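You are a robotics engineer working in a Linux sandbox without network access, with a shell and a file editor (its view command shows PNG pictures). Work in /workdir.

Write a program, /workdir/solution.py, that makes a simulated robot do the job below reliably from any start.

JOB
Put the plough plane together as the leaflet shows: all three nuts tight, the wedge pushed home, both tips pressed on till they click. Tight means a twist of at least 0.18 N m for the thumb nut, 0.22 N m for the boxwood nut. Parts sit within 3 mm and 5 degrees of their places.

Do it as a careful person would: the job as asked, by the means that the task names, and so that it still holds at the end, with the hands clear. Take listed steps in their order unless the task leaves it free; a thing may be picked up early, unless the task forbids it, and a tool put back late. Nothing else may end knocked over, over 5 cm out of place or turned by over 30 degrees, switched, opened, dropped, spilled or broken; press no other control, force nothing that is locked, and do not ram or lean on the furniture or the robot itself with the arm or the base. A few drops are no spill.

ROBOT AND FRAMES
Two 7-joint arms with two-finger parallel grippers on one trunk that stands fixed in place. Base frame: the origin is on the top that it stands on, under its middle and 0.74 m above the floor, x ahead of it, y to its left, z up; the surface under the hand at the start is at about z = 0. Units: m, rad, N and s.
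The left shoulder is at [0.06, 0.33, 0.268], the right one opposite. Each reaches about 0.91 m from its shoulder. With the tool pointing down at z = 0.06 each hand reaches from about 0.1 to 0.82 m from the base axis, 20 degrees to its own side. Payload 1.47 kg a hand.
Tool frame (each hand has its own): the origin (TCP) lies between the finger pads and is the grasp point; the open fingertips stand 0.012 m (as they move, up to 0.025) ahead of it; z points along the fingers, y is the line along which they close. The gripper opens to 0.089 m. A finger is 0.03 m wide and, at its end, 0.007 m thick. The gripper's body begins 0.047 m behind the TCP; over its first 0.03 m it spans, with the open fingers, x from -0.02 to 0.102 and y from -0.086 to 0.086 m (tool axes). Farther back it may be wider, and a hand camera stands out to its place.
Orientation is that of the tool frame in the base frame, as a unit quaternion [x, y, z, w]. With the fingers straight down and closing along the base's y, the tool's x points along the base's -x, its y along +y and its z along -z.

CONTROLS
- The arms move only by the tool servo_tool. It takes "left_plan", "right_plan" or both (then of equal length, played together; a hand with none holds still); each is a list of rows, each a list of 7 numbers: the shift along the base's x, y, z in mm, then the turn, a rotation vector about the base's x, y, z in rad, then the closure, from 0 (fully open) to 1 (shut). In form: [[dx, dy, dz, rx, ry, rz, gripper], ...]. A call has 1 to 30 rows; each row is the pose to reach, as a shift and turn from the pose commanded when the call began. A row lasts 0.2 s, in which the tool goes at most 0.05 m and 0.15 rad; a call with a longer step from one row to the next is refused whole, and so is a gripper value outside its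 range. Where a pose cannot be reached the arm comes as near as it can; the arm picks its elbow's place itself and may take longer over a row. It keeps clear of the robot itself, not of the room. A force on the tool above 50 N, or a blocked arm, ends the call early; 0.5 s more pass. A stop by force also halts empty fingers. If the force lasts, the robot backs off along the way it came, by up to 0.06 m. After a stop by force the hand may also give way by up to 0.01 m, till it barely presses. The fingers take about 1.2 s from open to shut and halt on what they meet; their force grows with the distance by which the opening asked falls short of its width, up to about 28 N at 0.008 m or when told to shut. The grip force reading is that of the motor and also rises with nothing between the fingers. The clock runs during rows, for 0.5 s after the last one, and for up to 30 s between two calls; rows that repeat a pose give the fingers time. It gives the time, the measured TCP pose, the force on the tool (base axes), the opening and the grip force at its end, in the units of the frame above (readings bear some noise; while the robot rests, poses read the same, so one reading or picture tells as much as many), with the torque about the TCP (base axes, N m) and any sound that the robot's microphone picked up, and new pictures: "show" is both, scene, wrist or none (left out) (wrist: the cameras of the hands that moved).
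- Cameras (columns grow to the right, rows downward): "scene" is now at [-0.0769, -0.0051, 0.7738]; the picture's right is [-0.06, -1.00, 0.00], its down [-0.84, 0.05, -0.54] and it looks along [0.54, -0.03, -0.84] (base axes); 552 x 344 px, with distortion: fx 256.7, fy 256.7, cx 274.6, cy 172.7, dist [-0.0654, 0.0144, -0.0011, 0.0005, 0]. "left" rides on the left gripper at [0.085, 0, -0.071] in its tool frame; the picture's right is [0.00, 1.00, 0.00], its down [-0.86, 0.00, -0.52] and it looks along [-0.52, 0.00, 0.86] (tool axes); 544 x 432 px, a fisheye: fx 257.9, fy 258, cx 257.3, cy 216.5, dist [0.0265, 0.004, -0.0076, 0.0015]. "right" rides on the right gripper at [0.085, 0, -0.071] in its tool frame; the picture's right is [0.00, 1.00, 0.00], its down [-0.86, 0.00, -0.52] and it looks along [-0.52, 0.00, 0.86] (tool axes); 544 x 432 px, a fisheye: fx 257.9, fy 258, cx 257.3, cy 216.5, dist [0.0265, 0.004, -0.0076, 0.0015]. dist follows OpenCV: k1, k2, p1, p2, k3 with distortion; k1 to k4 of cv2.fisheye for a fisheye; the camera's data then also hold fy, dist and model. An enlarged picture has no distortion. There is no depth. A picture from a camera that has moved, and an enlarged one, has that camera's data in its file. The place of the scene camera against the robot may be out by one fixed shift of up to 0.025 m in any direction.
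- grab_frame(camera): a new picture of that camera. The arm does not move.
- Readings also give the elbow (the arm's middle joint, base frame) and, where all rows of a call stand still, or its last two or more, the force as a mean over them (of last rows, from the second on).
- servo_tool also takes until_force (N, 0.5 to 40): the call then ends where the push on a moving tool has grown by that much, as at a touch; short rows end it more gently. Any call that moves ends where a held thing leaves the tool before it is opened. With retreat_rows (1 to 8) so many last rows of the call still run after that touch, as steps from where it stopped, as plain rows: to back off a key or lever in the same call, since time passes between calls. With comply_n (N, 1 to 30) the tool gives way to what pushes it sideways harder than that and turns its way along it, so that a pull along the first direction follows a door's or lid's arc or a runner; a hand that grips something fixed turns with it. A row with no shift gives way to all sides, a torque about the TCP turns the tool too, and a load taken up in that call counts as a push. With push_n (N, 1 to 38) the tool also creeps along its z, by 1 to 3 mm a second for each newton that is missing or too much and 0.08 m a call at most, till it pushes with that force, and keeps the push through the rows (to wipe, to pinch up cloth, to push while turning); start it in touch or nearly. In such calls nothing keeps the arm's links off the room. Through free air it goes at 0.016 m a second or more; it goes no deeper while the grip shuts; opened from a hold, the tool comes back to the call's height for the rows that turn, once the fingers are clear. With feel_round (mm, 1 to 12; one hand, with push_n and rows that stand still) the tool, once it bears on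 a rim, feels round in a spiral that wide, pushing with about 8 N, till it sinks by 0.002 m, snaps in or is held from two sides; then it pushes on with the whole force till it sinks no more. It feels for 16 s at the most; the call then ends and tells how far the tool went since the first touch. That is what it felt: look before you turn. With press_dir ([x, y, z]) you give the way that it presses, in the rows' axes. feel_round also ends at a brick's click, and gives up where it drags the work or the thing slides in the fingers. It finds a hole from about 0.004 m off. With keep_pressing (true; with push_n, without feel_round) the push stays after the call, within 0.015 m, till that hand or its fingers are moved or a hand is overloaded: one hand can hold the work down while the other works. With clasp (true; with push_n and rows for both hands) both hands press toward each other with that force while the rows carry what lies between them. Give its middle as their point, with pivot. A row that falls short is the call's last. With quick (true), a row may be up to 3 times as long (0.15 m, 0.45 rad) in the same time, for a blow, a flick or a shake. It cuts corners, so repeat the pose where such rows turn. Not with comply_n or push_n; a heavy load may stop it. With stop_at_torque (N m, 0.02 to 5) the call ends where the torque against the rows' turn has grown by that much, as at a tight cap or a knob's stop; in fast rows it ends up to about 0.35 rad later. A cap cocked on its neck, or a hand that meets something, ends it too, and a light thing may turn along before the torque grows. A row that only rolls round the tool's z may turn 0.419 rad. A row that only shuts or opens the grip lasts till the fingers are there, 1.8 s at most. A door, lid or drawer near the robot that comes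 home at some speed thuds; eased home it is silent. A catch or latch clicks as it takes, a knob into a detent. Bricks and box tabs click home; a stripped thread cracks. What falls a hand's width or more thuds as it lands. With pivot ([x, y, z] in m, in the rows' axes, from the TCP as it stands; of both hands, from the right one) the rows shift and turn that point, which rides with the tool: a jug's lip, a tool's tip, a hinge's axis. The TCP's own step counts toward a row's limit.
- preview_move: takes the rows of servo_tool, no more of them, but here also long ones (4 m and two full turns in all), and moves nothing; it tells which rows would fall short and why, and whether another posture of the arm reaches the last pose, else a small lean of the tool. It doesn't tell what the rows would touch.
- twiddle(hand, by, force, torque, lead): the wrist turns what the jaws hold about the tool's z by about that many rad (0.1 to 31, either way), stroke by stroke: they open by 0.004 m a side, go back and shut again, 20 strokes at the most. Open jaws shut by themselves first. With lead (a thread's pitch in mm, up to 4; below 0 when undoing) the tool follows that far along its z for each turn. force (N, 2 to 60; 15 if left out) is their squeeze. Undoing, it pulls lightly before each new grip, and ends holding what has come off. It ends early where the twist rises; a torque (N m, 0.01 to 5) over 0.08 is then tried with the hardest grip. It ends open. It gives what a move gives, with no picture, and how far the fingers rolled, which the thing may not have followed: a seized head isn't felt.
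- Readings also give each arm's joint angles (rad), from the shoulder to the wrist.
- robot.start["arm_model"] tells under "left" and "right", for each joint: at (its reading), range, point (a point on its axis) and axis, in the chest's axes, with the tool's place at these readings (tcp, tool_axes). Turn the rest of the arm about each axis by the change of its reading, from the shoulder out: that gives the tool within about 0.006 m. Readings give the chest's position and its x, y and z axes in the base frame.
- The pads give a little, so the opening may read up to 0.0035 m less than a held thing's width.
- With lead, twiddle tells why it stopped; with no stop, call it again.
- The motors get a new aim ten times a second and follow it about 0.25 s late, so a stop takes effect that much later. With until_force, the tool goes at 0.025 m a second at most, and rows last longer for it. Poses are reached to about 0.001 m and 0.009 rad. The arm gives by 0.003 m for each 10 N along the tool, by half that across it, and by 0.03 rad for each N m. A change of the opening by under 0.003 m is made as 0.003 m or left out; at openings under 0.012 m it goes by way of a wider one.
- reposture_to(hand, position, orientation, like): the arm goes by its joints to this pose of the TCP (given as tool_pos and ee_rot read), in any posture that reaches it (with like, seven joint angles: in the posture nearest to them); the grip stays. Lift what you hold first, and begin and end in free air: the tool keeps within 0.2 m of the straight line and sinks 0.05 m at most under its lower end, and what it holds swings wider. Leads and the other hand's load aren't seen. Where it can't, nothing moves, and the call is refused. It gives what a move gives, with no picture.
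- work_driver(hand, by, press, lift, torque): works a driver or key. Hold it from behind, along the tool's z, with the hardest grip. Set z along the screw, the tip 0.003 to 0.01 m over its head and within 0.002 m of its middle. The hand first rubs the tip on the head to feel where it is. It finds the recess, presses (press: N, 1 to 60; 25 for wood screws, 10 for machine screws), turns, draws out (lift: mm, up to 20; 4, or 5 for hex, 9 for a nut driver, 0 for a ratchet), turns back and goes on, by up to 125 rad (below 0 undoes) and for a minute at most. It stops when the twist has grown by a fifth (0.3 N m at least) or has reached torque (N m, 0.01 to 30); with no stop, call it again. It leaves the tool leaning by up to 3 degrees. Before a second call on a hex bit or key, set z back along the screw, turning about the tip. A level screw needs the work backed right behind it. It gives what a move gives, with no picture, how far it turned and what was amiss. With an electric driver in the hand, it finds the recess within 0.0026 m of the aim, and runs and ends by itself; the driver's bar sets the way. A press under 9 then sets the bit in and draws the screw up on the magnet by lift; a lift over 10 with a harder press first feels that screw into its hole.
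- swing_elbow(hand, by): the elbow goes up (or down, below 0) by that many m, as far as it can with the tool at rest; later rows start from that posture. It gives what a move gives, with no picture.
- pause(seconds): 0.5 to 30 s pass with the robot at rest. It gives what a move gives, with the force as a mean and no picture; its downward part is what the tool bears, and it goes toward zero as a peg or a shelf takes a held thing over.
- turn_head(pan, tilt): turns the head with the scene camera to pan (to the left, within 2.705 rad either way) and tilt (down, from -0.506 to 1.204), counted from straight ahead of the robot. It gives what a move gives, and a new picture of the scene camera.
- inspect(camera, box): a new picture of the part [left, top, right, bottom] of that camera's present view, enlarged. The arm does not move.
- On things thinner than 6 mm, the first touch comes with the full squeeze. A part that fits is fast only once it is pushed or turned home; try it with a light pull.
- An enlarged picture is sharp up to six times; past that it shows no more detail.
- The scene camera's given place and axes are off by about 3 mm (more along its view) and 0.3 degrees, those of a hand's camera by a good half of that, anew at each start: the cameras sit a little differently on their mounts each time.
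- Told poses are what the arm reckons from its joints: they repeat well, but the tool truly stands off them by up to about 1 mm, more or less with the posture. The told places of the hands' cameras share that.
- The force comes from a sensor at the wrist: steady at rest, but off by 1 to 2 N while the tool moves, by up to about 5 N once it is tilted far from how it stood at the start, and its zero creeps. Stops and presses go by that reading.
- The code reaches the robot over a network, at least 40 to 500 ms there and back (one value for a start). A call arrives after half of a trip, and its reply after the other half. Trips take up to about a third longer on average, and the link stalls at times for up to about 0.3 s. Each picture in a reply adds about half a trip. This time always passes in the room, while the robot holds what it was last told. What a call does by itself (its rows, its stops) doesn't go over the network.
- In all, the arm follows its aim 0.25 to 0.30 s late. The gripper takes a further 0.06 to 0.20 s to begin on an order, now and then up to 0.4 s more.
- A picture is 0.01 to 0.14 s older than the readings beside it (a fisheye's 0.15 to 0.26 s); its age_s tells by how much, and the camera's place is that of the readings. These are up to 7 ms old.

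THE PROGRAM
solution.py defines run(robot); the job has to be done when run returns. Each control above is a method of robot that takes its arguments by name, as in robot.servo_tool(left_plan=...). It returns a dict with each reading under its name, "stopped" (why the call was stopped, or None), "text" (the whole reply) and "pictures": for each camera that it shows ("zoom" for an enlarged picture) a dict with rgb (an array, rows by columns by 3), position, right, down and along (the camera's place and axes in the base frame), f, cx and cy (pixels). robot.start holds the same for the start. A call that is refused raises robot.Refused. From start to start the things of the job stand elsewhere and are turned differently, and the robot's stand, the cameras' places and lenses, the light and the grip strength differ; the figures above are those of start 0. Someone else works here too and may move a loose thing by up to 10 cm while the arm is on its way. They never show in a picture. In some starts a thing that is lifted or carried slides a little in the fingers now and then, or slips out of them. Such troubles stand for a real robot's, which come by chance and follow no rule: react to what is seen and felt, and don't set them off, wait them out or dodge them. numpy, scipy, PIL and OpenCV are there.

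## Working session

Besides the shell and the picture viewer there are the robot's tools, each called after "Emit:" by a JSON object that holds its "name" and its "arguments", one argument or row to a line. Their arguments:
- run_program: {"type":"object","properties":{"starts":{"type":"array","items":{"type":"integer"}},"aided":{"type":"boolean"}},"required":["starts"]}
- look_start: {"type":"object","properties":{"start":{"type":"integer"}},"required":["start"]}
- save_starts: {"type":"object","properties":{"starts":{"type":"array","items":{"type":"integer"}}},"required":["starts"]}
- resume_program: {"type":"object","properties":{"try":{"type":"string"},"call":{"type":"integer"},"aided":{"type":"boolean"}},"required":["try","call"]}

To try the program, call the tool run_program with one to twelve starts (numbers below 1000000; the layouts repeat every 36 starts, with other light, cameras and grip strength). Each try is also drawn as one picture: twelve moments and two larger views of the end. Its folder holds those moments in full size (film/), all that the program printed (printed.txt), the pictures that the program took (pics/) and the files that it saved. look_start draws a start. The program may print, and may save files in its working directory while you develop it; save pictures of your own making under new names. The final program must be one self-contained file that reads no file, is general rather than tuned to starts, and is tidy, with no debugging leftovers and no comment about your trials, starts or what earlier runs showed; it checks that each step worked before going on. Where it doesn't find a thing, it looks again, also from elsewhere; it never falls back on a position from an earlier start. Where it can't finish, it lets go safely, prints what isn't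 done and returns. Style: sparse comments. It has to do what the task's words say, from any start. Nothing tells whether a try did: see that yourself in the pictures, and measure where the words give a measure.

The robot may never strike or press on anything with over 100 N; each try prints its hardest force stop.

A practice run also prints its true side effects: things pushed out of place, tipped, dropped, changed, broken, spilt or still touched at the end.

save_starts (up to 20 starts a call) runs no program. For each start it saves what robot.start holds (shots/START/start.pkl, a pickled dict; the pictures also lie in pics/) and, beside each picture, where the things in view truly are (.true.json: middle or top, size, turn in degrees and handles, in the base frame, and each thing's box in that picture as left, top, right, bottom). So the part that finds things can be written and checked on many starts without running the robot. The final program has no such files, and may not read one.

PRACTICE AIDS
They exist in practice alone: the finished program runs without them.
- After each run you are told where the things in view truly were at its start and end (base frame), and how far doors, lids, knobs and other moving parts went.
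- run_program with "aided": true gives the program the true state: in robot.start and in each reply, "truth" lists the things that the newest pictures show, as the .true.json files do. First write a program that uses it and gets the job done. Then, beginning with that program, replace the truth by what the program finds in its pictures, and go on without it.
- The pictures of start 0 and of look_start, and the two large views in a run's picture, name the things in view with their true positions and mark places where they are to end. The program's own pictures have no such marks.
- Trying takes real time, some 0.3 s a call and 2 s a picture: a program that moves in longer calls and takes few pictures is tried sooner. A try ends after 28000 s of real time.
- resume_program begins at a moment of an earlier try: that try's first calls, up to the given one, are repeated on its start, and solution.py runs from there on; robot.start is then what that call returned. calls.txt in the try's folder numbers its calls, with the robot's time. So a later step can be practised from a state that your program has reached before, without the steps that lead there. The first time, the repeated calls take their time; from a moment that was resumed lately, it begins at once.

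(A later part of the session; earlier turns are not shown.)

```bash
cd /workdir && cat dev/a_geom.py dev/b_arm.py dev/d_shape.py
```

```text
import cv2
import numpy as np
from scipy import ndimage
from scipy.spatial.transform import Rotation

HANDS = ("left", "right")
UP = np.array([0.0, 0.0, 1.0])
MM = 0.001


class Failed(Exception):
    """A step did not work."""


# ---------------------------------------------------------------- geometry

def vec(*values):
    return np.array(values, float)


def norm(v):
    return np.linalg.norm(v, axis=-1)


def unit(v):
    v = np.asarray(v, float)
    return v / np.maximum(norm(v), 1e-12)[..., None]


def rot(v):
    return Rotation.from_rotvec(np.array(v, float)).as_matrix()


def rotvec(m):
    return Rotation.from_matrix(m).as_rotvec()


def wrap(a):
    return (a + np.pi) % (2 * np.pi) - np.pi


def heading(v):
    return np.arctan2(v[1], v[0])


def level(a):
    return vec(np.cos(a), np.sin(a), 0)


class Pose:
    def __init__(self, p=(0, 0, 0), m=None):
        self.p = np.array(p, float)
        self.m = np.eye(3) if m is None else np.array(m, float)

    def __call__(self, points):
        return np.asarray(points, float) @ self.m.T + self.p

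    def __mul__(self, other):
        return Pose(self(other.p), self.m @ other.m)

    def inv(self):
        return Pose(-self.m.T @ self.p, self.m.T)

    def shifted(self, d):
        return Pose(self.p + d, self.m)

    def turned(self, w, about=None):
        about = self.p if about is None else about
        return Pose(about + rot(w) @ (self.p - about), rot(w) @ self.m)

    def toward(self, other, t):
        return Pose(self.p + t * (other.p - self.p), rot(t * rotvec(other.m @ self.m.T)) @ self.m)

    def gap(self, other):
        return norm(other.p - self.p), norm(rotvec(other.m @ self.m.T))

    @property
    def yaw(self):
        return np.arctan2(self.m[1, 0] - self.m[0, 1], self.m[0, 0] + self.m[1, 1])

    @property
    def tilt(self):
        return np.arccos(min(1.0, abs(self.m[2, 2])))


def flat(p, yaw=0.0):
    return Pose(p, rot(UP * yaw))


def pointing(yaw, lean=0.0):
    """Tool axes with the camera toward `yaw` and the fingers leant that way by `lean`."""
    return rot(UP * yaw) @ rot([0, -lean, 0]) @ np.diag([1.0, -1.0, -1.0])


def grid(xs, ys, zs):
    return np.stack(np.meshgrid(xs, ys, zs, indexing="ij"), -1).reshape(-1, 3).astype(float)


# ---------------------------------------------------------------- the robot's body and the room

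OPEN = 0.089
CAMERA = Pose([0.08504, 0, -0.07027], [[0, -0.8559, -0.5172], [1, 0, 0], [0, -0.5172, 0.8559]])


def finger_reach(width):
    """How far the fingertips stand ahead of the TCP at this opening."""
    side = 0.0355 - (OPEN - width) / 2
    return np.sqrt(0.055 ** 2 - side ** 2) - 0.030


def hand_balls(width):
    """The gripper as rows of x, y, z, radius in the tool frame."""
    tip, half = finger_reach(width), width / 2
    groups = [(grid([-.012, -.004, .004, .012], [-half - .0035, half + .0035], tip - vec(.003, .010, .019, .03)), .0038),
              (grid([-.0045, .0045], [-half - .009, half + .009], tip - vec(.017, .027)), .0052),
              (grid([-.008, .008], [-half - .011, half + .011], tip - vec(.042, .052)), .0095),
              (grid([0], [-half - .022, half + .022], [tip - .062]), .020),
              (grid([0], [-.04, .04], [-.08]), .026),
              (grid([0], [-.02, .02], [-.085, -.12]), .038),
              (grid([-.045, .05], [0], [-.095]), .022),
              (grid([.087], [0], [-.082]), .024)]
    return np.vstack([np.c_[p, np.full(len(p), r)] for p, r in groups])


class Arm:
    """Kinematics of one arm, for many postures at once."""

    def __init__(self, model, chest, side):
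        self.at = np.array(model["at"])
        self.low, self.high = np.array(model["range"]).T
        self.points = np.array(model["point"]) + chest
        self.axes = unit(model["axis"])
        self.cross = np.array([np.cross(a, np.eye(3)).T for a in self.axes])
        self.tool = Pose(np.array(model["tcp"]) + chest, Rotation.from_matrix(np.array(model["tool_axes"]).T).as_matrix())
        self.side = side
        self.shoulder, top, elbow, wrist, flange = self.points[[1, 2, 3, 4, 6]]
        out = self.axes * side
        upper = unit(top - self.shoulder)
        fore = self.axes[4] * np.sign(self.axes[4] @ (wrist - elbow))
        knee = wrist - fore * (fore @ (wrist - elbow))
        z = self.tool.m[:, 2]
        s = self.shoulder
        balls = [(0, s - .22 * UP, .07), (0, s - .14 * UP, .055), (0, s - .07 * UP, .06), (1, s, .062),
                 (2, s - .08 * out[1], .06), (2, s - .05 * out[1] + .09 * upper, .06), (2, s + .17 * upper, .052),
                 (3, s + .22 * upper + .03 * out[3], .052), (3, elbow + .075 * out[3], .055), (4, elbow, .055),
                 (4, knee, .055), (4, knee + .07 * fore, .05), (4, knee + .14 * fore, .048),
                 (5, knee + .2 * fore + .015 * out[5], .046), (5, knee + .27 * fore + .045 * out[5], .04),
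                 (5, wrist + .04 * out[5], .048), (6, wrist, .048), (6, flange - .10 * z, .052),
                 (6, flange - .05 * z, .045), (6, flange, .043)]
        self.links = [b[0] for b in balls]
        self.centres = np.array([b[1] for b in balls])
        self.radii = np.array([b[2] for b in balls])

    def frames(self, q):
        a = np.atleast_2d(q) - self.at
        k = self.cross
        turns = np.eye(3) + np.sin(a)[..., None, None] * k + (1 - np.cos(a))[..., None, None] * (k @ k)
        shifts = self.points - np.einsum("njab,jb->nja", turns, self.points)
        m, t = [np.tile(np.eye(3), (len(a), 1, 1))], [np.zeros((len(a), 3))]
        for j in range(7):
            t.append(t[-1] + np.einsum("nab,nb->na", m[-1], shifts[:, j]))
            m.append(m[-1] @ turns[:, j])
        return np.stack(m, 1), np.stack(t, 1)

    def forward(self, q):
        m, t = self.frames(q)
        return m[:, 7] @ self.tool.p + t[:, 7], m[:, 7] @ self.tool.m

    def solve(self, q, p, m, steps=25, hold=()):
        """Least-change inverse kinematics, as the servo does it; the joints in `hold` stay."""
        q = np.array(np.atleast_2d(q), float)
        for step in range(steps + 1):
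            fm, ft = self.frames(q)
            here = fm[:, 7] @ self.tool.p + ft[:, 7]
            turn = Rotation.from_matrix(m @ (fm[:, 7] @ self.tool.m).transpose(0, 2, 1)).as_rotvec()
            miss = np.c_[p - here, 0.3 * turn]
            if step == steps or norm(miss).max() < 2e-4:
                return q, norm(miss)
            axes = np.einsum("njab,jb->nja", fm[:, :7], self.axes)
            origins = np.einsum("njab,jb->nja", fm[:, :7], self.points) + ft[:, :7]
            jac = np.concatenate([np.cross(axes, here[:, None] - origins), 0.3 * axes], 2)
            jac[:, list(hold)] = 0
            dq = (jac @ np.linalg.solve(jac.transpose(0, 2, 1) @ jac + 1e-4 * np.eye(6), miss[..., None]))[..., 0]
            q += dq / np.maximum(1, np.abs(dq).max(1, keepdims=True) / 0.4)

    def postures(self, poses, swivel=0.0):
        """Elbow-up postures for these poses, and which of them are sound."""
        p, m = np.array([x.p for x in poses]), np.array([x.m for x in poses])
        d = p - 0.2 * m[:, :, 2] - self.shoulder
        bearing = np.arctan2(d[:, 1], d[:, 0])
        q = np.tile(vec(0, 0.2, 0, 2.0, 0, 1.0, 0), (len(p), 1))
        q[:, 0] = -self.side * bearing - 0.8 * swivel
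        q[:, 2] = swivel
        q[:, 6] = -self.side * wrap(bearing - np.arctan2(m[:, 1, 0] + m[:, 0, 1], m[:, 0, 0] - m[:, 1, 1]))
        q, miss = self.solve(q, p, m, hold=[2])
        q[:, 6] = wrap(q[:, 6])
        return q, (miss < 1e-3) & self.within(q)

    def within(self, q):
        return ((q > self.low + 0.06) & (q < self.high - 0.06)).all(-1) & (q[..., 3] > 0.62)

    def balls(self, q):
        m, t = self.frames(q)
        return np.einsum("nkab,kb->nka", m[:, self.links], self.centres) + t[:, self.links]


def box_distance(points, pose, low, high):
    d = pose.inv()(points)
    d = np.maximum(np.array(low) - d, d - np.array(high))
    return norm(np.maximum(d, 0)) + np.minimum(d.max(-1), 0)


def rod_distance(points, a, b, radius):
    a, b = np.array(a, float), np.array(b, float)
    t = np.clip((points - a) @ (b - a) / ((b - a) @ (b - a)), 0, 1)
    return norm(points - a - t[..., None] * (b - a)) - radius


def drum_distance(points, centre, radius, height):
    d = points - centre
    d = np.stack([norm(d[..., :2]) - radius, d[..., 2] - height], -1)
    return norm(np.maximum(d, 0)) + np.minimum(d.max(-1), 0)


# ---------------------------------------------------------------- shapes and their fit to pictures

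class Shape:
    """Faces that hide what lies behind them and edges that show in a picture; sizes are given in mm."""

    def __init__(self):
        self.faces, self.edges = [], []

    def face(self, *corners):
        c = np.array(corners) * MM
        self.faces += [(c[0], a, b) for a, b in zip(c[1:], c[2:])]

    def edge(self, a, b, n1, n2, sharp=True):
        self.edges.append([np.array(a) * MM, np.array(b) * MM, unit(n1), unit(n2), np.full(3, float(sharp))])

    def prism(self, outline, z0, z1, foot=True):
        """An upright prism on an anticlockwise outline."""
        low, high = (np.c_[outline, np.full(len(outline), float(z))] for z in (z0, z1))
        sides = unit(np.cross(np.roll(low, -1, 0) - low, UP))
        for i in range(len(low)):
            k = (i + 1) % len(low)
            self.face(low[i], low[k], high[k], high[i])
            self.face(high.mean(0), high[i], high[k])
            self.face(low.mean(0), low[k], low[i])
            self.edge(high[i], high[k], sides[i], UP)
            self.edge(low[i], high[i], sides[i], sides[i - 1], sides[i] @ sides[i - 1] < 0.8)
            if foot:
                self.edge(low[i], low[k], sides[i], -UP)
        return self

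    def box(self, x0, x1, y0, y1, z0, z1, foot=True):
        return self.prism([(x0, y0), (x1, y0), (x1, y1), (x0, y1)], z0, z1, foot)

    def lathe(self, profile, x=0.0, y=0.0, faint=(), n=32):
        """A turned part; its profile of (radius, height) runs up the outside and over the top."""
        out = np.array([level(a) for a in np.arange(n) * 2 * np.pi / n])
        mid = unit(out + np.roll(out, -1, 0))
        rings = [out * r * 1.003 + [x, y, z] for r, z in profile]
        normals = [unit(mid * (z1 - z0) - UP * (r1 - r0)) for (r0, z0), (r1, z1) in zip(profile, profile[1:])]
        for j, ring in enumerate(rings):
            for i in range(n):
                k = (i + 1) % n
                if j < len(normals):
                    self.face(ring[i], ring[k], rings[j + 1][k], rings[j + 1][i])
                    if profile[j + 1][1] > profile[j][1] + 0.05:
                        self.edge(ring[i], rings[j + 1][i], normals[j][i], normals[j][i - 1], False)
                if profile[j][0] > 0:
                    self.edge(ring[i], ring[k], normals[max(j - 1, 0)][i], normals[min(j, len(normals) - 1)][i], j not in faint)
        return self

    def mark(self, points, normal):
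        """A closed line on a face."""
        for a, b in zip(points, np.roll(points, -1, 0)):
            self.edge(a, b, normal, normal)
        return self

    def bore(self, x, y, z, radius):
        return self.mark([level(a) * radius * 1.003 + [x, y, z] for a in np.arange(32) * np.pi / 16], UP)

    def done(self):
        self.faces, self.edges = np.array(self.faces), np.array(self.edges)
        return self

    def samples(self, eye, spacing):
        """Points and directions along the edges that can show from `eye`."""
        a, b, n1, n2, sharp = self.edges.transpose(1, 0, 2)
        view = unit(eye - (a + b) / 2)
        f1, f2 = (view * n1).sum(1), (view * n2).sum(1)
        shows = ((f1 * f2 < 0) | ((sharp[:, 0] > 0) & (np.maximum(f1, f2) > 0.1))) & (norm(b - a) > 1e-5)
        counts = np.where(shows, np.maximum(1, np.round(norm(b - a) / spacing)), 0).astype(int)
        index = np.repeat(np.arange(len(a)), counts)
        t = (np.arange(len(index)) - np.repeat(np.cumsum(counts) - counts, counts) + 0.5) / counts[index]
        self.picked = index, t  #DBG
        return a[index] + t[:, None] * (b - a)[index], unit(b - a)[index]


def hidden(eye, points, faces, slack=0.0004):
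    """Which points lie behind one of the triangles."""
    a, b, c = (faces - eye).transpose(1, 0, 2)
    volume = (a * np.cross(b, c)).sum(1)
    keep = np.abs(volume) > 1e-14
    planes = [(np.cross(u, v)[keep] / volume[keep, None]).astype(np.float32) for u, v in ((a, b), (b, c), (c, a))]
    d = points - eye
    d = (d * (1 - slack / norm(d))[:, None]).astype(np.float32)
    u, v, w = (d @ x.T for x in planes)
    return ((u >= 0) & (v >= 0) & (w >= 0) & (u + v + w > 1)).any(1)


class View:
    """A picture with its camera."""

    def __init__(self, picture, blockers=()):
        self.rgb = picture["rgb"]
        axes = Rotation.from_matrix(np.array([picture["right"], picture["down"], picture["along"]]).T).as_matrix()
        self.told = self.pose = Pose(picture["position"], axes)
        self.f = vec(picture["f"], picture.get("fy", picture["f"]))
        self.centre = vec(picture["cx"], picture["cy"])
        self.model, self.dist = picture.get("model"), picture.get("dist")
        self.blockers = list(blockers)
        self.cache = {}

    def project(self, points):
        v = self.pose.inv()(points)
        n = v[..., :2] / np.maximum(v[..., 2:], 1e-3)
        r = np.maximum(norm(n), 1e-9)[..., None]
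        if self.model == "fisheye":
            a = np.arctan(r)
            n = n / r * a * (1 + sum(k * a ** (2 * i + 2) for i, k in enumerate(self.dist)))
        elif self.model:
            r = np.minimum(r, 1.6)
            n = n * (1 + self.dist[0] * r ** 2 + self.dist[1] * r ** 4)
        return n * self.f + self.centre

    def inside(self, uv, border=2):
        height, width = self.rgb.shape[:2]
        ok = ((uv >= border) & (uv <= vec(width, height) - 1 - border)).all(-1)
        return ok & (norm(uv - self.centre) < 265) if self.model == "fisheye" else ok

    def pixel(self, point):
        """The size of a pixel at this point."""
        v = self.pose.inv()(point)
        return (norm(v) if self.model == "fisheye" else v[2]) / self.f[0]

    def gradients(self):
        if "gradients" not in self.cache:
            image = cv2.GaussianBlur(self.rgb.astype(np.float32), (0, 0), 1.1)
            grey = image.mean(2, keepdims=True)
            image = grey + 2.0 * (image - grey)
            scale = 16 * np.sqrt(cv2.GaussianBlur(grey, (0, 0), 6) + 10)[..., None]
            gx, gy = (cv2.Sobel(image, cv2.CV_32F, dx, 1 - dx, ksize=3) / scale for dx in (1, 0))
            self.cache["gradients"] = gx, gy, max(0.05, 2.5 * np.median(np.sqrt((gx ** 2 + gy ** 2).sum(2))))
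        return self.cache["gradients"]


class Outline:
    """A shape's edges in one view, and where the picture has edges across them."""

    def __init__(self, view, shape, pose, reach, others=(), focus=None):
        pixel = view.pixel(pose(shape.edges[:, 0].mean(0)))
        points, along = shape.samples(pose.inv()(view.pose.p), max(0.0008, 4 * pixel))
        points, along = pose(points), along @ pose.m.T
        uv = view.project(points)
        keep = view.inside(uv, 4)
        if focus is not None:
            keep &= focus(pose.inv()(points))
        for thing, place in [(shape, pose), *others, *view.blockers]:
            if keep.any():
                keep[keep] = ~hidden(place.inv()(view.pose.p), place.inv()(points[keep]), thing.faces)
        self.picked = [x[keep] for x in shape.picked]  #DBG
        self.view, self.points, self.uv, self.pixel = view, points[keep], uv[keep], pixel
        tangent = unit(view.project(self.points + 1e-4 * along[keep]) - self.uv)
        self.normal = tangent[:, ::-1] * [1, -1]
        self.pull = np.stack([((view.project(self.points + 1e-5 * e) - self.uv) * self.normal).sum(1) / 1e-5
                              for e in np.eye(3)], 1)
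        self.span = int(np.clip(1.2 * reach / pixel, 5, 150))
        offsets = np.arange(-self.span, self.span + 1)
        self.peak = self.where = np.zeros((0, len(offsets)))
        if not keep.any():
            return
        gx, gy, floor = view.gradients()
        across = alongside = 0
        for side in (-1.5, 0, 1.5):
            at = (self.uv + side * tangent)[:, None] + offsets[:, None] * self.normal[:, None]
            x, y = (cv2.remap(g, at.astype(np.float32), None, cv2.INTER_CUBIC) for g in (gx, gy))
            across = across + x * self.normal[:, :1, None] + y * self.normal[:, 1:, None]
            alongside = alongside + x * tangent[:, :1, None] + y * tangent[:, 1:, None]
        r, stray = norm(across) / 3, norm(alongside) / 3
        before, after = np.roll(r, 1, 1), np.roll(r, -1, 1)
        top = (r > before) & (r >= after) & (r > floor) & (stray < 0.5 * r) & (np.abs(offsets) < self.span)
        self.peak = top * r / (r + 3 * floor)
        self.where = offsets + top * 0.5 * (before - after) / np.minimum(before - 2 * r + after, -1e-6)

    def jacobian(self, about):
        return np.c_[self.pull, np.cross(self.points - about, self.pull)]

    def scores(self, shifts, tolerance):
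        """Edge evidence for each row of shifts (pixels along the normals)."""
        soft = ndimage.maximum_filter1d(self.peak, 2 * int(tolerance / 2) + 1, 1)
        soft = ndimage.gaussian_filter1d(soft, max(0.6, tolerance / 2), 1)
        index = np.clip(np.rint(shifts).astype(int) + self.span, 0, 2 * self.span)
        return soft[np.arange(len(soft)), index].sum(1)

    def match(self, shift, sigma):
        """The likely offset of each edge point, and the trust in it."""
        w = self.peak * np.exp(-0.5 * ((self.where - shift[:, None]) / sigma) ** 2)
        total = w.sum(1)
        return (w * self.where).sum(1) / np.maximum(total, 1e-9), total / (total + 0.15)

    def support(self):
        return ((self.peak > 0) & (np.abs(self.where) < max(1.3, 0.00025 / self.pixel))).any(1)


def settle(outlines, jacobians, prior, start, widest):
    """Least squares on the edges, with a window that narrows; `prior` is the spread of each unknown."""
    x = np.array(start, float)
    for share in (1, 0.7, 0.5, 0.35, 0.25, 0.15, 0, 0):
        a, b = np.diag(1 / np.array(prior) ** 2), np.zeros(len(x))
        for o, jac in zip(outlines, jacobians):
            sigma = max(1.2, 0.00015 / o.pixel, share * widest / o.pixel)
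            target, trust = o.match(jac @ x, sigma)
            weighted = jac.T * trust * 0.3 / max(1.0, 0.00015 / o.pixel) ** 2
            a, b = a + weighted @ jac, b + weighted @ target
        x = np.linalg.solve(a, b)
    return x, np.linalg.inv(a)


def fit(views, shape, pose, reach=0.004, spin=0.0, rise=0.0, rock=0.0, others=(), focus=None, axes=None):
    """The pose at which the shape's edges lie on the pictures' edges, and the share of them that do.

    The search covers `reach` sideways and `spin` in yaw; `rise` and `rock` are the spreads of height and tilt.
    """
    axes = np.eye(3) if axes is None else axes
    basis = np.kron(np.eye(2), axes)
    prior = np.maximum(vec(reach, reach, rise, rock, rock, spin), 1e-6)
    for stage in range(3):
        outlines = [Outline(v, shape, pose, 0.002, others, focus) for v in views]
        points = np.vstack([o.points for o in outlines])
        if len(points) < 12:
            return pose, 0.0
        about = points.mean(0) if spin else pose.p
        lever = np.sqrt((norm(points - about) ** 2).mean())
        start, cell = np.zeros(6), max(reach / 10, spin * lever / 10)
        if stage == 0:
            outlines = [Outline(v, shape, pose, 1.4 * reach + 1.5 * spin * lever, others, focus) for v in views]
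        outlines = [o for o in outlines if len(o.points)]
        jacobians = [o.jacobian(about) @ basis for o in outlines]
        if stage == 0:
            side = np.linspace(-reach, reach, 2 * int(round(reach / cell)) + 1)
            turns = np.linspace(-spin, spin, 2 * int(round(spin * lever / cell)) + 1)
            tries = np.insert(grid(side, side, turns), [2, 2, 2], 0, 1)
            start = tries[np.argmax(sum(o.scores(tries @ j.T, cell / o.pixel) for o, j in zip(outlines, jacobians)))]
        x, _ = settle(outlines, jacobians, prior, start, (1.5 * cell, 0.0005, 0.0003)[stage])
        x = basis @ x
        pose = pose.turned(x[3:], about).shifted(x[:3])
    support = np.concatenate([Outline(v, shape, pose, 0.001, others, focus).support() for v in views])
    return pose, support.mean() if len(support) >= 12 else 0.0
```

```bash
cd /workdir && cat dev/e_parts.py dev/c_rig.py
```

```text
# ---------------------------------------------------------------- the parts, measured in mm

WALL = 0.456
LEAFLET_LEAN = 0.6
ARM_X = 0.060
ARM_TOP = 0.113
COLLAR_SEAT = 0.038
STOCK_SEAT = COLLAR_SEAT + 0.012
STOCK_TOP = STOCK_SEAT + 0.030
TIP_SEAT = 0.105
FENCE_BOXES = [([-.123, -.037, 0], [.123, .077, .020]), ([-.1, -.016, 0], [.1, .059, .038])]
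RACK_BOXES = [([-.03, -.03, 0], [.14, .03, .008]), ([.105, -.026, 0], [.115, .026, .017])]
POST = [(7.95, 38), (7.95, 79.5), (7.6, 80), (7.6, 100), (7.95, 101.1), (5.95, 105.1), (4.45, 105.1), (4.45, 113), (0, 113)]


def fence_shape():
    s = Shape().box(-122.4, 122.4, -36.1, 76.4, 0, 19.3).box(-100, 100, 13.8, 58.2, 19.3, 27.7)
    s.box(-100, 100, 40.3, 58.2, 27.7, 32.3, foot=False)
    for x in (-60, 60):
        s.box(x - 15.8, x + 15.8, -15.6, 15.8, 19.3, 38).lathe(POST, x, faint=(2, 3), n=20)
    return s.done()


def rack_shape():
    s = Shape().box(-30, 140, -30, 30, 0, 8).box(105, 115, -26, 26, 8, 17)
    for x in (0, 55):
        s.lathe([(7.25, 8), (7.25, 23), (0, 23)], x, n=20)
    return s.done()


def stock_shape():
    s = Shape().box(-7.5, 7.5, -22, 22, 0, 27)
    s.prism([(-100, 22), (-100, -11), (-89, -22), (-7.5, -22), (-7.5, 22)], 0, 30)
    s.prism([(7.5, 22), (7.5, -22), (89, -22), (100, -11), (100, 22)], 0, 30)
    s.box(-98, -18, 22, 36, 13.5, 16.5).box(2, 98, 22, 36, 13.5, 16.5)
    s.bore(-60, 2, 30, 8.4).bore(60, 2, 30, 8.4).lathe([(3, 27), (3, 39.2), (2.2, 40), (0, 40)], 0, -2, n=16)
    s.mark([(18, -22, 9), (40, -22, 9), (40, -22, 21), (18, -22, 21)], [0, -1, 0])
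    return s.prism([(40, -22), (49.5, -32), (51.5, -30), (44, -22)], 10, 20).done()


def wedge_shape():
    head = [(36.8 + 10.3 * np.cos(a), 10.3 * np.sin(a)) for a in np.radians(np.arange(-150, 151, 30))]
    return Shape().prism([(-47, -4.2), (20.6, -9), (20.6, -6.2), *head, (20.6, 6.2), (20.6, 9), (-47, 4.2)], 0, 11).done()


def hand_shape(width):
    s, half, tip = Shape(), width / 2 / MM, finger_reach(width) / MM
    for side in (1, -1):
        for x, y0, y1, z0, z1 in ((15.3, -0.3, 7.3, tip - 38, tip + .3), (9.5, 7, 14, tip - 38, tip - 13), (17, 3, 32, -60, tip - 37)):
            s.box(-x, x, *sorted([side * (half + y0), side * (half + y1)]), z0, z1)
    return s.box(-31, 31, -50, 50, -100, -47).done()


def fingertip_shape(width):
    """The lines along which the hand's own camera sees the fingertips end."""
    s, half, tip = Shape().box(0, 1, 0, 1, -90, -89), width / 2 / MM, finger_reach(width) / MM
    s.edges = []
    for side in (1, -1):
        for ends in (((-12, 0, -.3), (12, 0, -.3)), ((-15, 0, 3), (-15, 0, 28)), ((15, 2.5, .3), (15, 6, .3)), ((15, 7.1, 1.5), (15, 7.1, 10))):
            s.edge(*[(x, side * (half + y), tip - z) for x, y, z in ends], [1, 0, -1], [1, 0, -1])
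    return s.done()


def ring(profile, faint=()):
    return Shape().lathe(profile + profile[:1] * (profile[0][0] > 0), faint=faint).done()


class Kind:
    """A kind of part: its shape, its bulk as boxes or a drum, and its grips.

    A grip is the point between the pads, the way the camera then faces (None: any), the width and the
    height of the fingertips, all in the part's own frame.
    """

    def __init__(self, name, shape, grips, boxes=(), rough=(), colour=None):
        self.name, self.shape, self.colour = name, shape, colour
        self.grips, self.rough = ([(vec(x, y, 0) * MM, yaw, width * MM, low * MM) for x, y, yaw, width, low in rows]
                                  for rows in (grips, rough))
        self.boxes = [(vec(*box[::2]) * MM, vec(*box[1::2]) * MM) for box in boxes]
        corners = shape.faces.reshape(-1, 3)
        self.round = not boxes
        self.height = corners[:, 2].max()
        self.middle = (corners.min(0) + corners.max(0)) / 2
        self.radius = norm((corners - self.middle)[:, :2]).max()

    def distance(self, pose, points):
        if self.round:
            local = pose.inv()(points) - self.middle
            d = np.stack([norm(local[..., :2]) - self.radius, np.abs(local[..., 2]) - self.height / 2], -1)
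            return norm(np.maximum(d, 0)) + np.minimum(d.max(-1), 0)
        return np.min([box_distance(points, pose, low, high) for low, high in self.boxes], 0)

    def balls(self):
        if self.round:
            return np.array([[*self.middle, self.radius]])
        out = []
        for low, high in self.boxes:
            size = np.sort(high - low)[1]
            spots = [np.linspace(a + min(size, b - a) / 2, b - min(size, b - a) / 2, int(np.ceil((b - a) / size - 1e-6)))
                     for a, b in zip(low, high)]
            out += [[*p, size / 2] for p in grid(*spots)]
        return np.array(out)


QUARTER = np.pi / 2
COLLAR = Kind("spacer collar", ring([(8.3, 0), (18.6, 0), (18.6, 11.3), (18.0, 12), (8.3, 12)]), [(0, 0, None, 37.2, 3.5)])
STOCK = Kind("stock", stock_shape(), [(0, 0, 0, 44, 19), (0, 0, np.pi, 44, 19)],
             [(-100, 100, -22, 22, 0, 30), (-98, 98, 22, 36, 13, 17), (38, 52, -32, -22, 10, 20), (-3, 3, -5, 1, 30, 40)],
             [(0, -2, None, 6, 31.5)])
STOP = Kind("depth stop", Shape().box(-6.8, 6.8, -17.7, 26, 0, 5.7).box(-21.7, 21.7, 26, 30.6, 0, 18).bore(0, 0, 5.7, 3.75).done(),
            [(0, 28.3, -QUARTER, 43.4, 5.5), (0, 28.3, 0, 4.6, 8), (0, 28.3, np.pi, 4.6, 8), (0, 28.3, QUARTER, 43.4, 5.5)],
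            [(-7, 7, -18, 26, 0, 6), (-22, 22, 26, 31, 0, 18)])
THUMB = Kind("thumb nut", ring([(3.3, 0), (7, 0), (7, 5), (12.95, 5), (12.95, 15), (3.3, 15)]), [(0, 0, None, 25.8, 6)])
WASHER = Kind("brass washer", ring([(8.5, 0), (17.85, 0), (17.85, 4), (8.5, 4)]), [(0, 0, None, 35.6, -2)])
NUT = Kind("boxwood nut", ring([(8.26, 0), (19.6, 0), (19.6, 2.5), (18.8, 4), (19.8, 10), (18.5, 14), (12, 16), (8.26, 16)], (4, 6)),
           [(0, 0, None, 39.4, 3)])
WEDGE = Kind("wedge", wedge_shape(), [(41, 0, np.pi, 20.6, 1.5), (41, 0, 0, 20.6, 1.5)], [(-47, -10, -7, 7, 0, 11), (-10, 47, -10, 10, 0, 11)],
             [(x, 0, side + skew, width + 36 * abs(skew), 1.5) for skew in (0, .45, -.45) for x, width in ((0, 16), (-30, 12)) for side in (0, np.pi)])
TIP = Kind("arm tip", ring([(0, 0), (7.75, 0), (7.75, 10.8), (6, 14.9), (0, 17)], (2,)), [(0, 0, None, 15.4, 3)])
FENCE, RACK, POST_SHAPE = fence_shape(), rack_shape(), Shape().lathe(POST, faint=(2, 3)).done()


class Part:
    def __init__(self, kind, pose):
        self.kind, self.pose = kind, pose
        self.held = self.fitted = False

    def distance(self, points):
        return self.kind.distance(self.pose, points)

    @property
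    def middle(self):
        return self.pose(self.kind.middle)


class Room:
    """What the arms have to keep clear of."""

    def __init__(self):
        self.fence = self.rack = self.leaflet = None
        self.parts = []

    def far_things(self, points):
        d = [rod_distance(points, [0, 0, 0], [0, 0, .05], .052), rod_distance(points, [.075, 0, .105], [-.05, 0, .07], .032),
             rod_distance(points, [.02, 0, .11], [-.12, 0, .8], .028), points[..., 0] + 0.28]
        if self.fence is not None:
            d.append(WALL - self.fence.inv()(points)[..., 1])
        if self.leaflet is not None:
            x, y, z = np.moveaxis(self.leaflet.inv()(points), -1, 0)
            slope = -y * np.cos(LEAFLET_LEAN) + z * np.sin(LEAFLET_LEAN)
            face = np.stack([np.abs(x) - .21, slope, z - .267], -1)
            d.append(norm(np.maximum(face, 0)) + np.minimum(face.max(-1), 0))
        return np.min(d, 0)

    def near_things(self, points, skip=None, table=True):
        d = [points[..., 2] + (0 if table else 1)]
        if self.fence is not None:
            d += [box_distance(points, self.fence, low, high) for low, high in FENCE_BOXES]
            d += [drum_distance(points, self.fence([x, 0, 0]), .008, ARM_TOP) for x in (-ARM_X, ARM_X)]
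        if self.rack is not None:
            d += [box_distance(points, self.rack, low, high) for low, high in RACK_BOXES]
        d += [part.distance(points) for part in self.parts if part is not skip and not part.held]
        return np.min(d, 0)


class Rig:
    """The robot, with moves that are checked against the room before they are made."""

    def __init__(self, robot):
        self.robot = robot
        self.state = dict(robot.start)
        chest = np.array(self.state["chest position"])
        self.arms = {h: Arm(self.state["arm_model"][h], chest, side) for h, side in zip(HANDS, (1, -1))}
        self.room = Room()
        self.closure = {h: 0.0 for h in HANDS}
        self.load = {h: np.zeros((0, 4)) for h in HANDS}
        self.lens = {name: View(picture) for name, picture in self.state["pictures"].items()}
        self.lens_error = {h: np.zeros(3) for h in HANDS}

    def call(self, name, **arguments):
        try:
            reply = getattr(self.robot, name)(**arguments)
        except self.robot.Refused as refusal:
            raise Failed(f"{name} was refused: {refusal}")
        if "left_tool_pos" in reply:
            self.state = dict(reply)
        debug_call(self, name, arguments, reply)  #DBG
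        return reply

    def pose(self, h):
        return Pose(self.state[h + "_tool_pos"], Rotation.from_quat(self.state[h + "_ee_rot"]).as_matrix())

    def joints(self, h):
        return np.array(self.state[h + "_joint angles"])

    def width(self, h):
        return self.state[h + "_grip_width"]

    def force(self, h):
        return np.array(self.state[h + "_force"])

    def rows(self, h, poses):
        here = self.pose(h)
        return [[*map(float, (x.p - here.p) / MM), *map(float, rotvec(x.m @ here.m.T)), self.closure[h]] for x in poses]

    def follow(self, h, poses, **options):
        while poses:
            here = self.pose(h)
            count = next((i for i, x in enumerate(poses[:30]) if here.gap(x)[1] > 2.8), 30)
            lead = steps(here, poses[0], 0.048, 0.145)
            batch, poses = (lead + poses[1:count])[:30], (lead + poses[1:count])[30:] + poses[count:]
            reply = self.call("servo_tool", **{h + "_plan": self.rows(h, batch)}, **options)
            if reply["stopped"]:
                break
        return reply

    def move(self, h, goal, step=0.04, rest=0, **options):
        return self.follow(h, steps(self.pose(h), goal, step) + [goal] * rest, **options)

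    def shift(self, h, by, **options):
        return self.move(h, self.pose(h).shifted(by), **options)

    def grip(self, h, width):
        self.closure[h] = float(np.clip(1 - width / OPEN, 0, 1))
        return self.move(h, self.pose(h))

    def view(self, h, picture):
        """A hand camera's picture; its place also tells the tool's place better than the plain reading does."""
        view, tool = View(picture), self.pose(h)
        tool = tool.shifted(view.pose.p - tool(CAMERA.p))
        self.state[h + "_tool_pos"] = tool.p
        view.pose = view.pose.shifted(tool.m @ self.lens_error[h])
        view.blockers = [(hand_shape(self.width(h)), tool)]
        return view

    def zoom(self, camera, point, size):
        """An enlarged picture that takes in `size` round a point."""
        lens = self.lens[camera]
        if camera in HANDS:
            lens.pose = self.pose(camera) * CAMERA
        frame = vec(*lens.rgb.shape[1::-1])
        half = np.minimum(size / 2 / lens.pixel(point), frame / 2)
        middle = np.clip(lens.project(point), half, frame - half)
        picture = self.call("inspect", camera=camera, box=[int(x) for x in (*(middle - half), *(middle + half))])["pictures"]["zoom"]
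        debug_picture(self, camera, picture)  #DBG
        return self.view(camera, picture) if camera in HANDS else View(picture)

    def hand_points(self, h, p, m, width=None, laden=True):
        balls = hand_balls(self.width(h) if width is None else width)
        balls = np.vstack([balls, self.load[h]]) if laden else balls
        return np.einsum("nab,kb->nka", m, balls[:, :3]) + p[:, None], balls[:, 3]

    def body(self, h):
        here = self.pose(h)
        points, radii = self.hand_points(h, here.p[None], here.m[None])
        return np.vstack([self.arms[h].balls(self.joints(h))[0], points[0]]), np.r_[self.arms[h].radii, radii]

    def clearance(self, h, q, width=None, other=True):
        """Least room to spare for each posture, leaving out the small things that the fingers work among."""
        arm = self.arms[h]
        links = arm.balls(q)
        hand, radii = self.hand_points(h, *arm.forward(q), width)
        points, radii = np.concatenate([links[:, 4:], hand], 1), np.r_[arm.radii[4:], radii]
        room = [(self.room.far_things(points) - radii).min(1),
                (self.room.near_things(links[:, 7:]) - arm.radii[7:]).min(1)]
        outer = 12
        own = norm(points[:, outer:, None] - links[:, None, :7]) - radii[outer:, None] - arm.radii[:7]
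        room.append(own.min((1, 2)))
        centres, sizes = self.body(opposite(h))
        big = sizes > 0.007 if other else np.arange(len(sizes)) < 4
        room.append((norm(points[:, :, None] - centres[big]) - radii[:, None] - sizes[big]).min((1, 2)) - 0.01)
        return np.min(room, 0)

    def way_clearance(self, h, p, m):
        points, radii = self.hand_points(h, p, m)
        return (self.room.near_things(points) - radii).min()

    def hand_clearance(self, h, p, m, width, skip=None):
        """Room to spare between the bare hand and what stands on the table."""
        points, radii = self.hand_points(h, p, m, width, False)
        return (self.room.near_things(points, skip, False) - radii).min(1)

    def trace(self, h, q, poses):
        """The postures that the servo would pass through, or None if it would fall short."""
        arm, out = self.arms[h], []
        for x in poses:
            new, miss = arm.solve(q, x.p, x.m[None], steps=5)
            if miss[0] > 1e-3 or not arm.within(new)[0] or np.abs(new - q).max() > 0.6:
                return None
            q = new
            out.append(new[0])
        return np.array(out)

    def safe(self, h, q, margin=0.012):
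        if q is None:
            return False
        now = self.clearance(h, self.joints(h))[0]
        return self.clearance(h, q).min() >= min(margin, now - 0.006)

    def raised(self, h, pose, height):
        """The pose lifted until hand and load are this high, drawn in if the arm is stretched."""
        points, radii = self.hand_points(h, pose.p[None], pose.m[None])
        lifted = pose.shifted(UP * max(0.0, height - (points[0, :, 2] - radii).min()))
        inward = unit((self.arms[h].shoulder - pose.p) * [1, 1, 0])
        options = [lifted.shifted(inward * d) for d in (0, .015, .03, .06, .1)]
        return options[int(np.argmax(self.arms[h].postures(options)[1]))]

    def plan(self, h, goal, then=()):
        """Legs that lead clear of everything to the goal, in a posture that also allows the poses in `then`."""
        arm, here, q0 = self.arms[h], self.pose(h), self.joints(h)
        sequel = [x for a, b in zip([goal, *then], then) for x in steps(a, b, 0.03)]
        if here.gap(goal)[0] < 0.05 and here.gap(goal)[1] < 0.5 and norm((goal.p - here.p)[:2]) < 0.03:
            path = steps(here, goal)
            if self.safe(h, self.trace(h, q0, path + sequel)):
                return [("servo", path)]
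        for by_joints in (False, True):
            for heights in ((.05, .05), (.05, .14), (.14, .05), (.14, .14), (.22, .22), (.3, .3)):
                start, end = self.raised(h, here, heights[0]), self.raised(h, goal, heights[1])
                rise, fall = steps(here, start), steps(end, goal)
                first = self.trace(h, q0, rise)
                if not self.safe(h, first):
                    continue
                for swivel in (0.0, 0.45, -0.45, 0.9) if by_joints else (0.0,):
                    q1, sound = arm.postures([end], swivel)
                    if not sound[0]:
                        continue
                    sweep = np.linspace(first[-1], q1[0], 60)
                    p, m = arm.forward(sweep)
                    if by_joints:
                        if (self.way_clearance(h, p, m) > 0.04 and self.safe(h, sweep, 0.015)
                                and self.safe(h, self.trace(h, q1, fall + sequel))):
                            return [("servo", rise), ("joints", end, q1[0]), ("servo", fall)]
                        continue
                    t = np.linspace(0, 1, len(p))[:, None]
                    p += (1 - t) * (start.p - p[0])
                    for track in (start.p + t * (end.p - start.p), p):
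                        track[:, 2] = np.maximum(track[:, 2], start.p[2] + t[:, 0] * (end.p[2] - start.p[2]))
                        if self.way_clearance(h, track, m) < 0.012:
                            continue
                        path = rise + thinned([Pose(a, b) for a, b in zip(track, m)]) + fall
                        q = self.trace(h, q0, path + sequel)
                        if self.safe(h, q) and abs(q[len(path) - 1, 2]) < 0.9:
                            return [("servo", path)]
        return None

    def travel(self, h, goal, then=(), legs=None):
        for attempt in range(3):
            legs = legs if legs and not attempt else self.plan(h, goal, then)
            if legs is None:
                raise Failed(f"the {h} arm has no clear way")
            for kind, *leg in legs:
                if kind == "servo":
                    reply = self.follow(h, leg[0])
                else:
                    reply = self.call("reposture_to", hand=h, position=leg[0].p.tolist(), like=leg[1].tolist(),
                                      orientation=Rotation.from_matrix(leg[0].m).as_quat().tolist())
                if reply["stopped"]:
                    break
            off, angle = self.pose(h).gap(goal)
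            if off < 0.004 and angle < 0.03:
                return
        raise Failed(f"the {h} hand did not arrive")


def opposite(h):
    return HANDS[h == "left"]


def steps(a, b, step=0.045, turn=0.135):
    off, angle = a.gap(b)
    n = int(np.ceil(max(off / step, angle / turn, 1e-6)))
    return [a.toward(b, i / n) for i in range(1, n + 1)]


def thinned(poses):
    """The same path in even steps that each fit one row."""
    cost = np.cumsum([0] + [max(np.array(a.gap(b)) / (0.044, 0.132)) + 1e-9 for a, b in zip(poses, poses[1:])])
    marks = np.interp(np.linspace(0, cost[-1], int(cost[-1]) + 2)[1:], cost, np.arange(len(poses)))
    return [poses[min(int(t), len(poses) - 2)].toward(poses[min(int(t), len(poses) - 2) + 1], t - min(int(t), len(poses) - 2))
            for t in marks]
```

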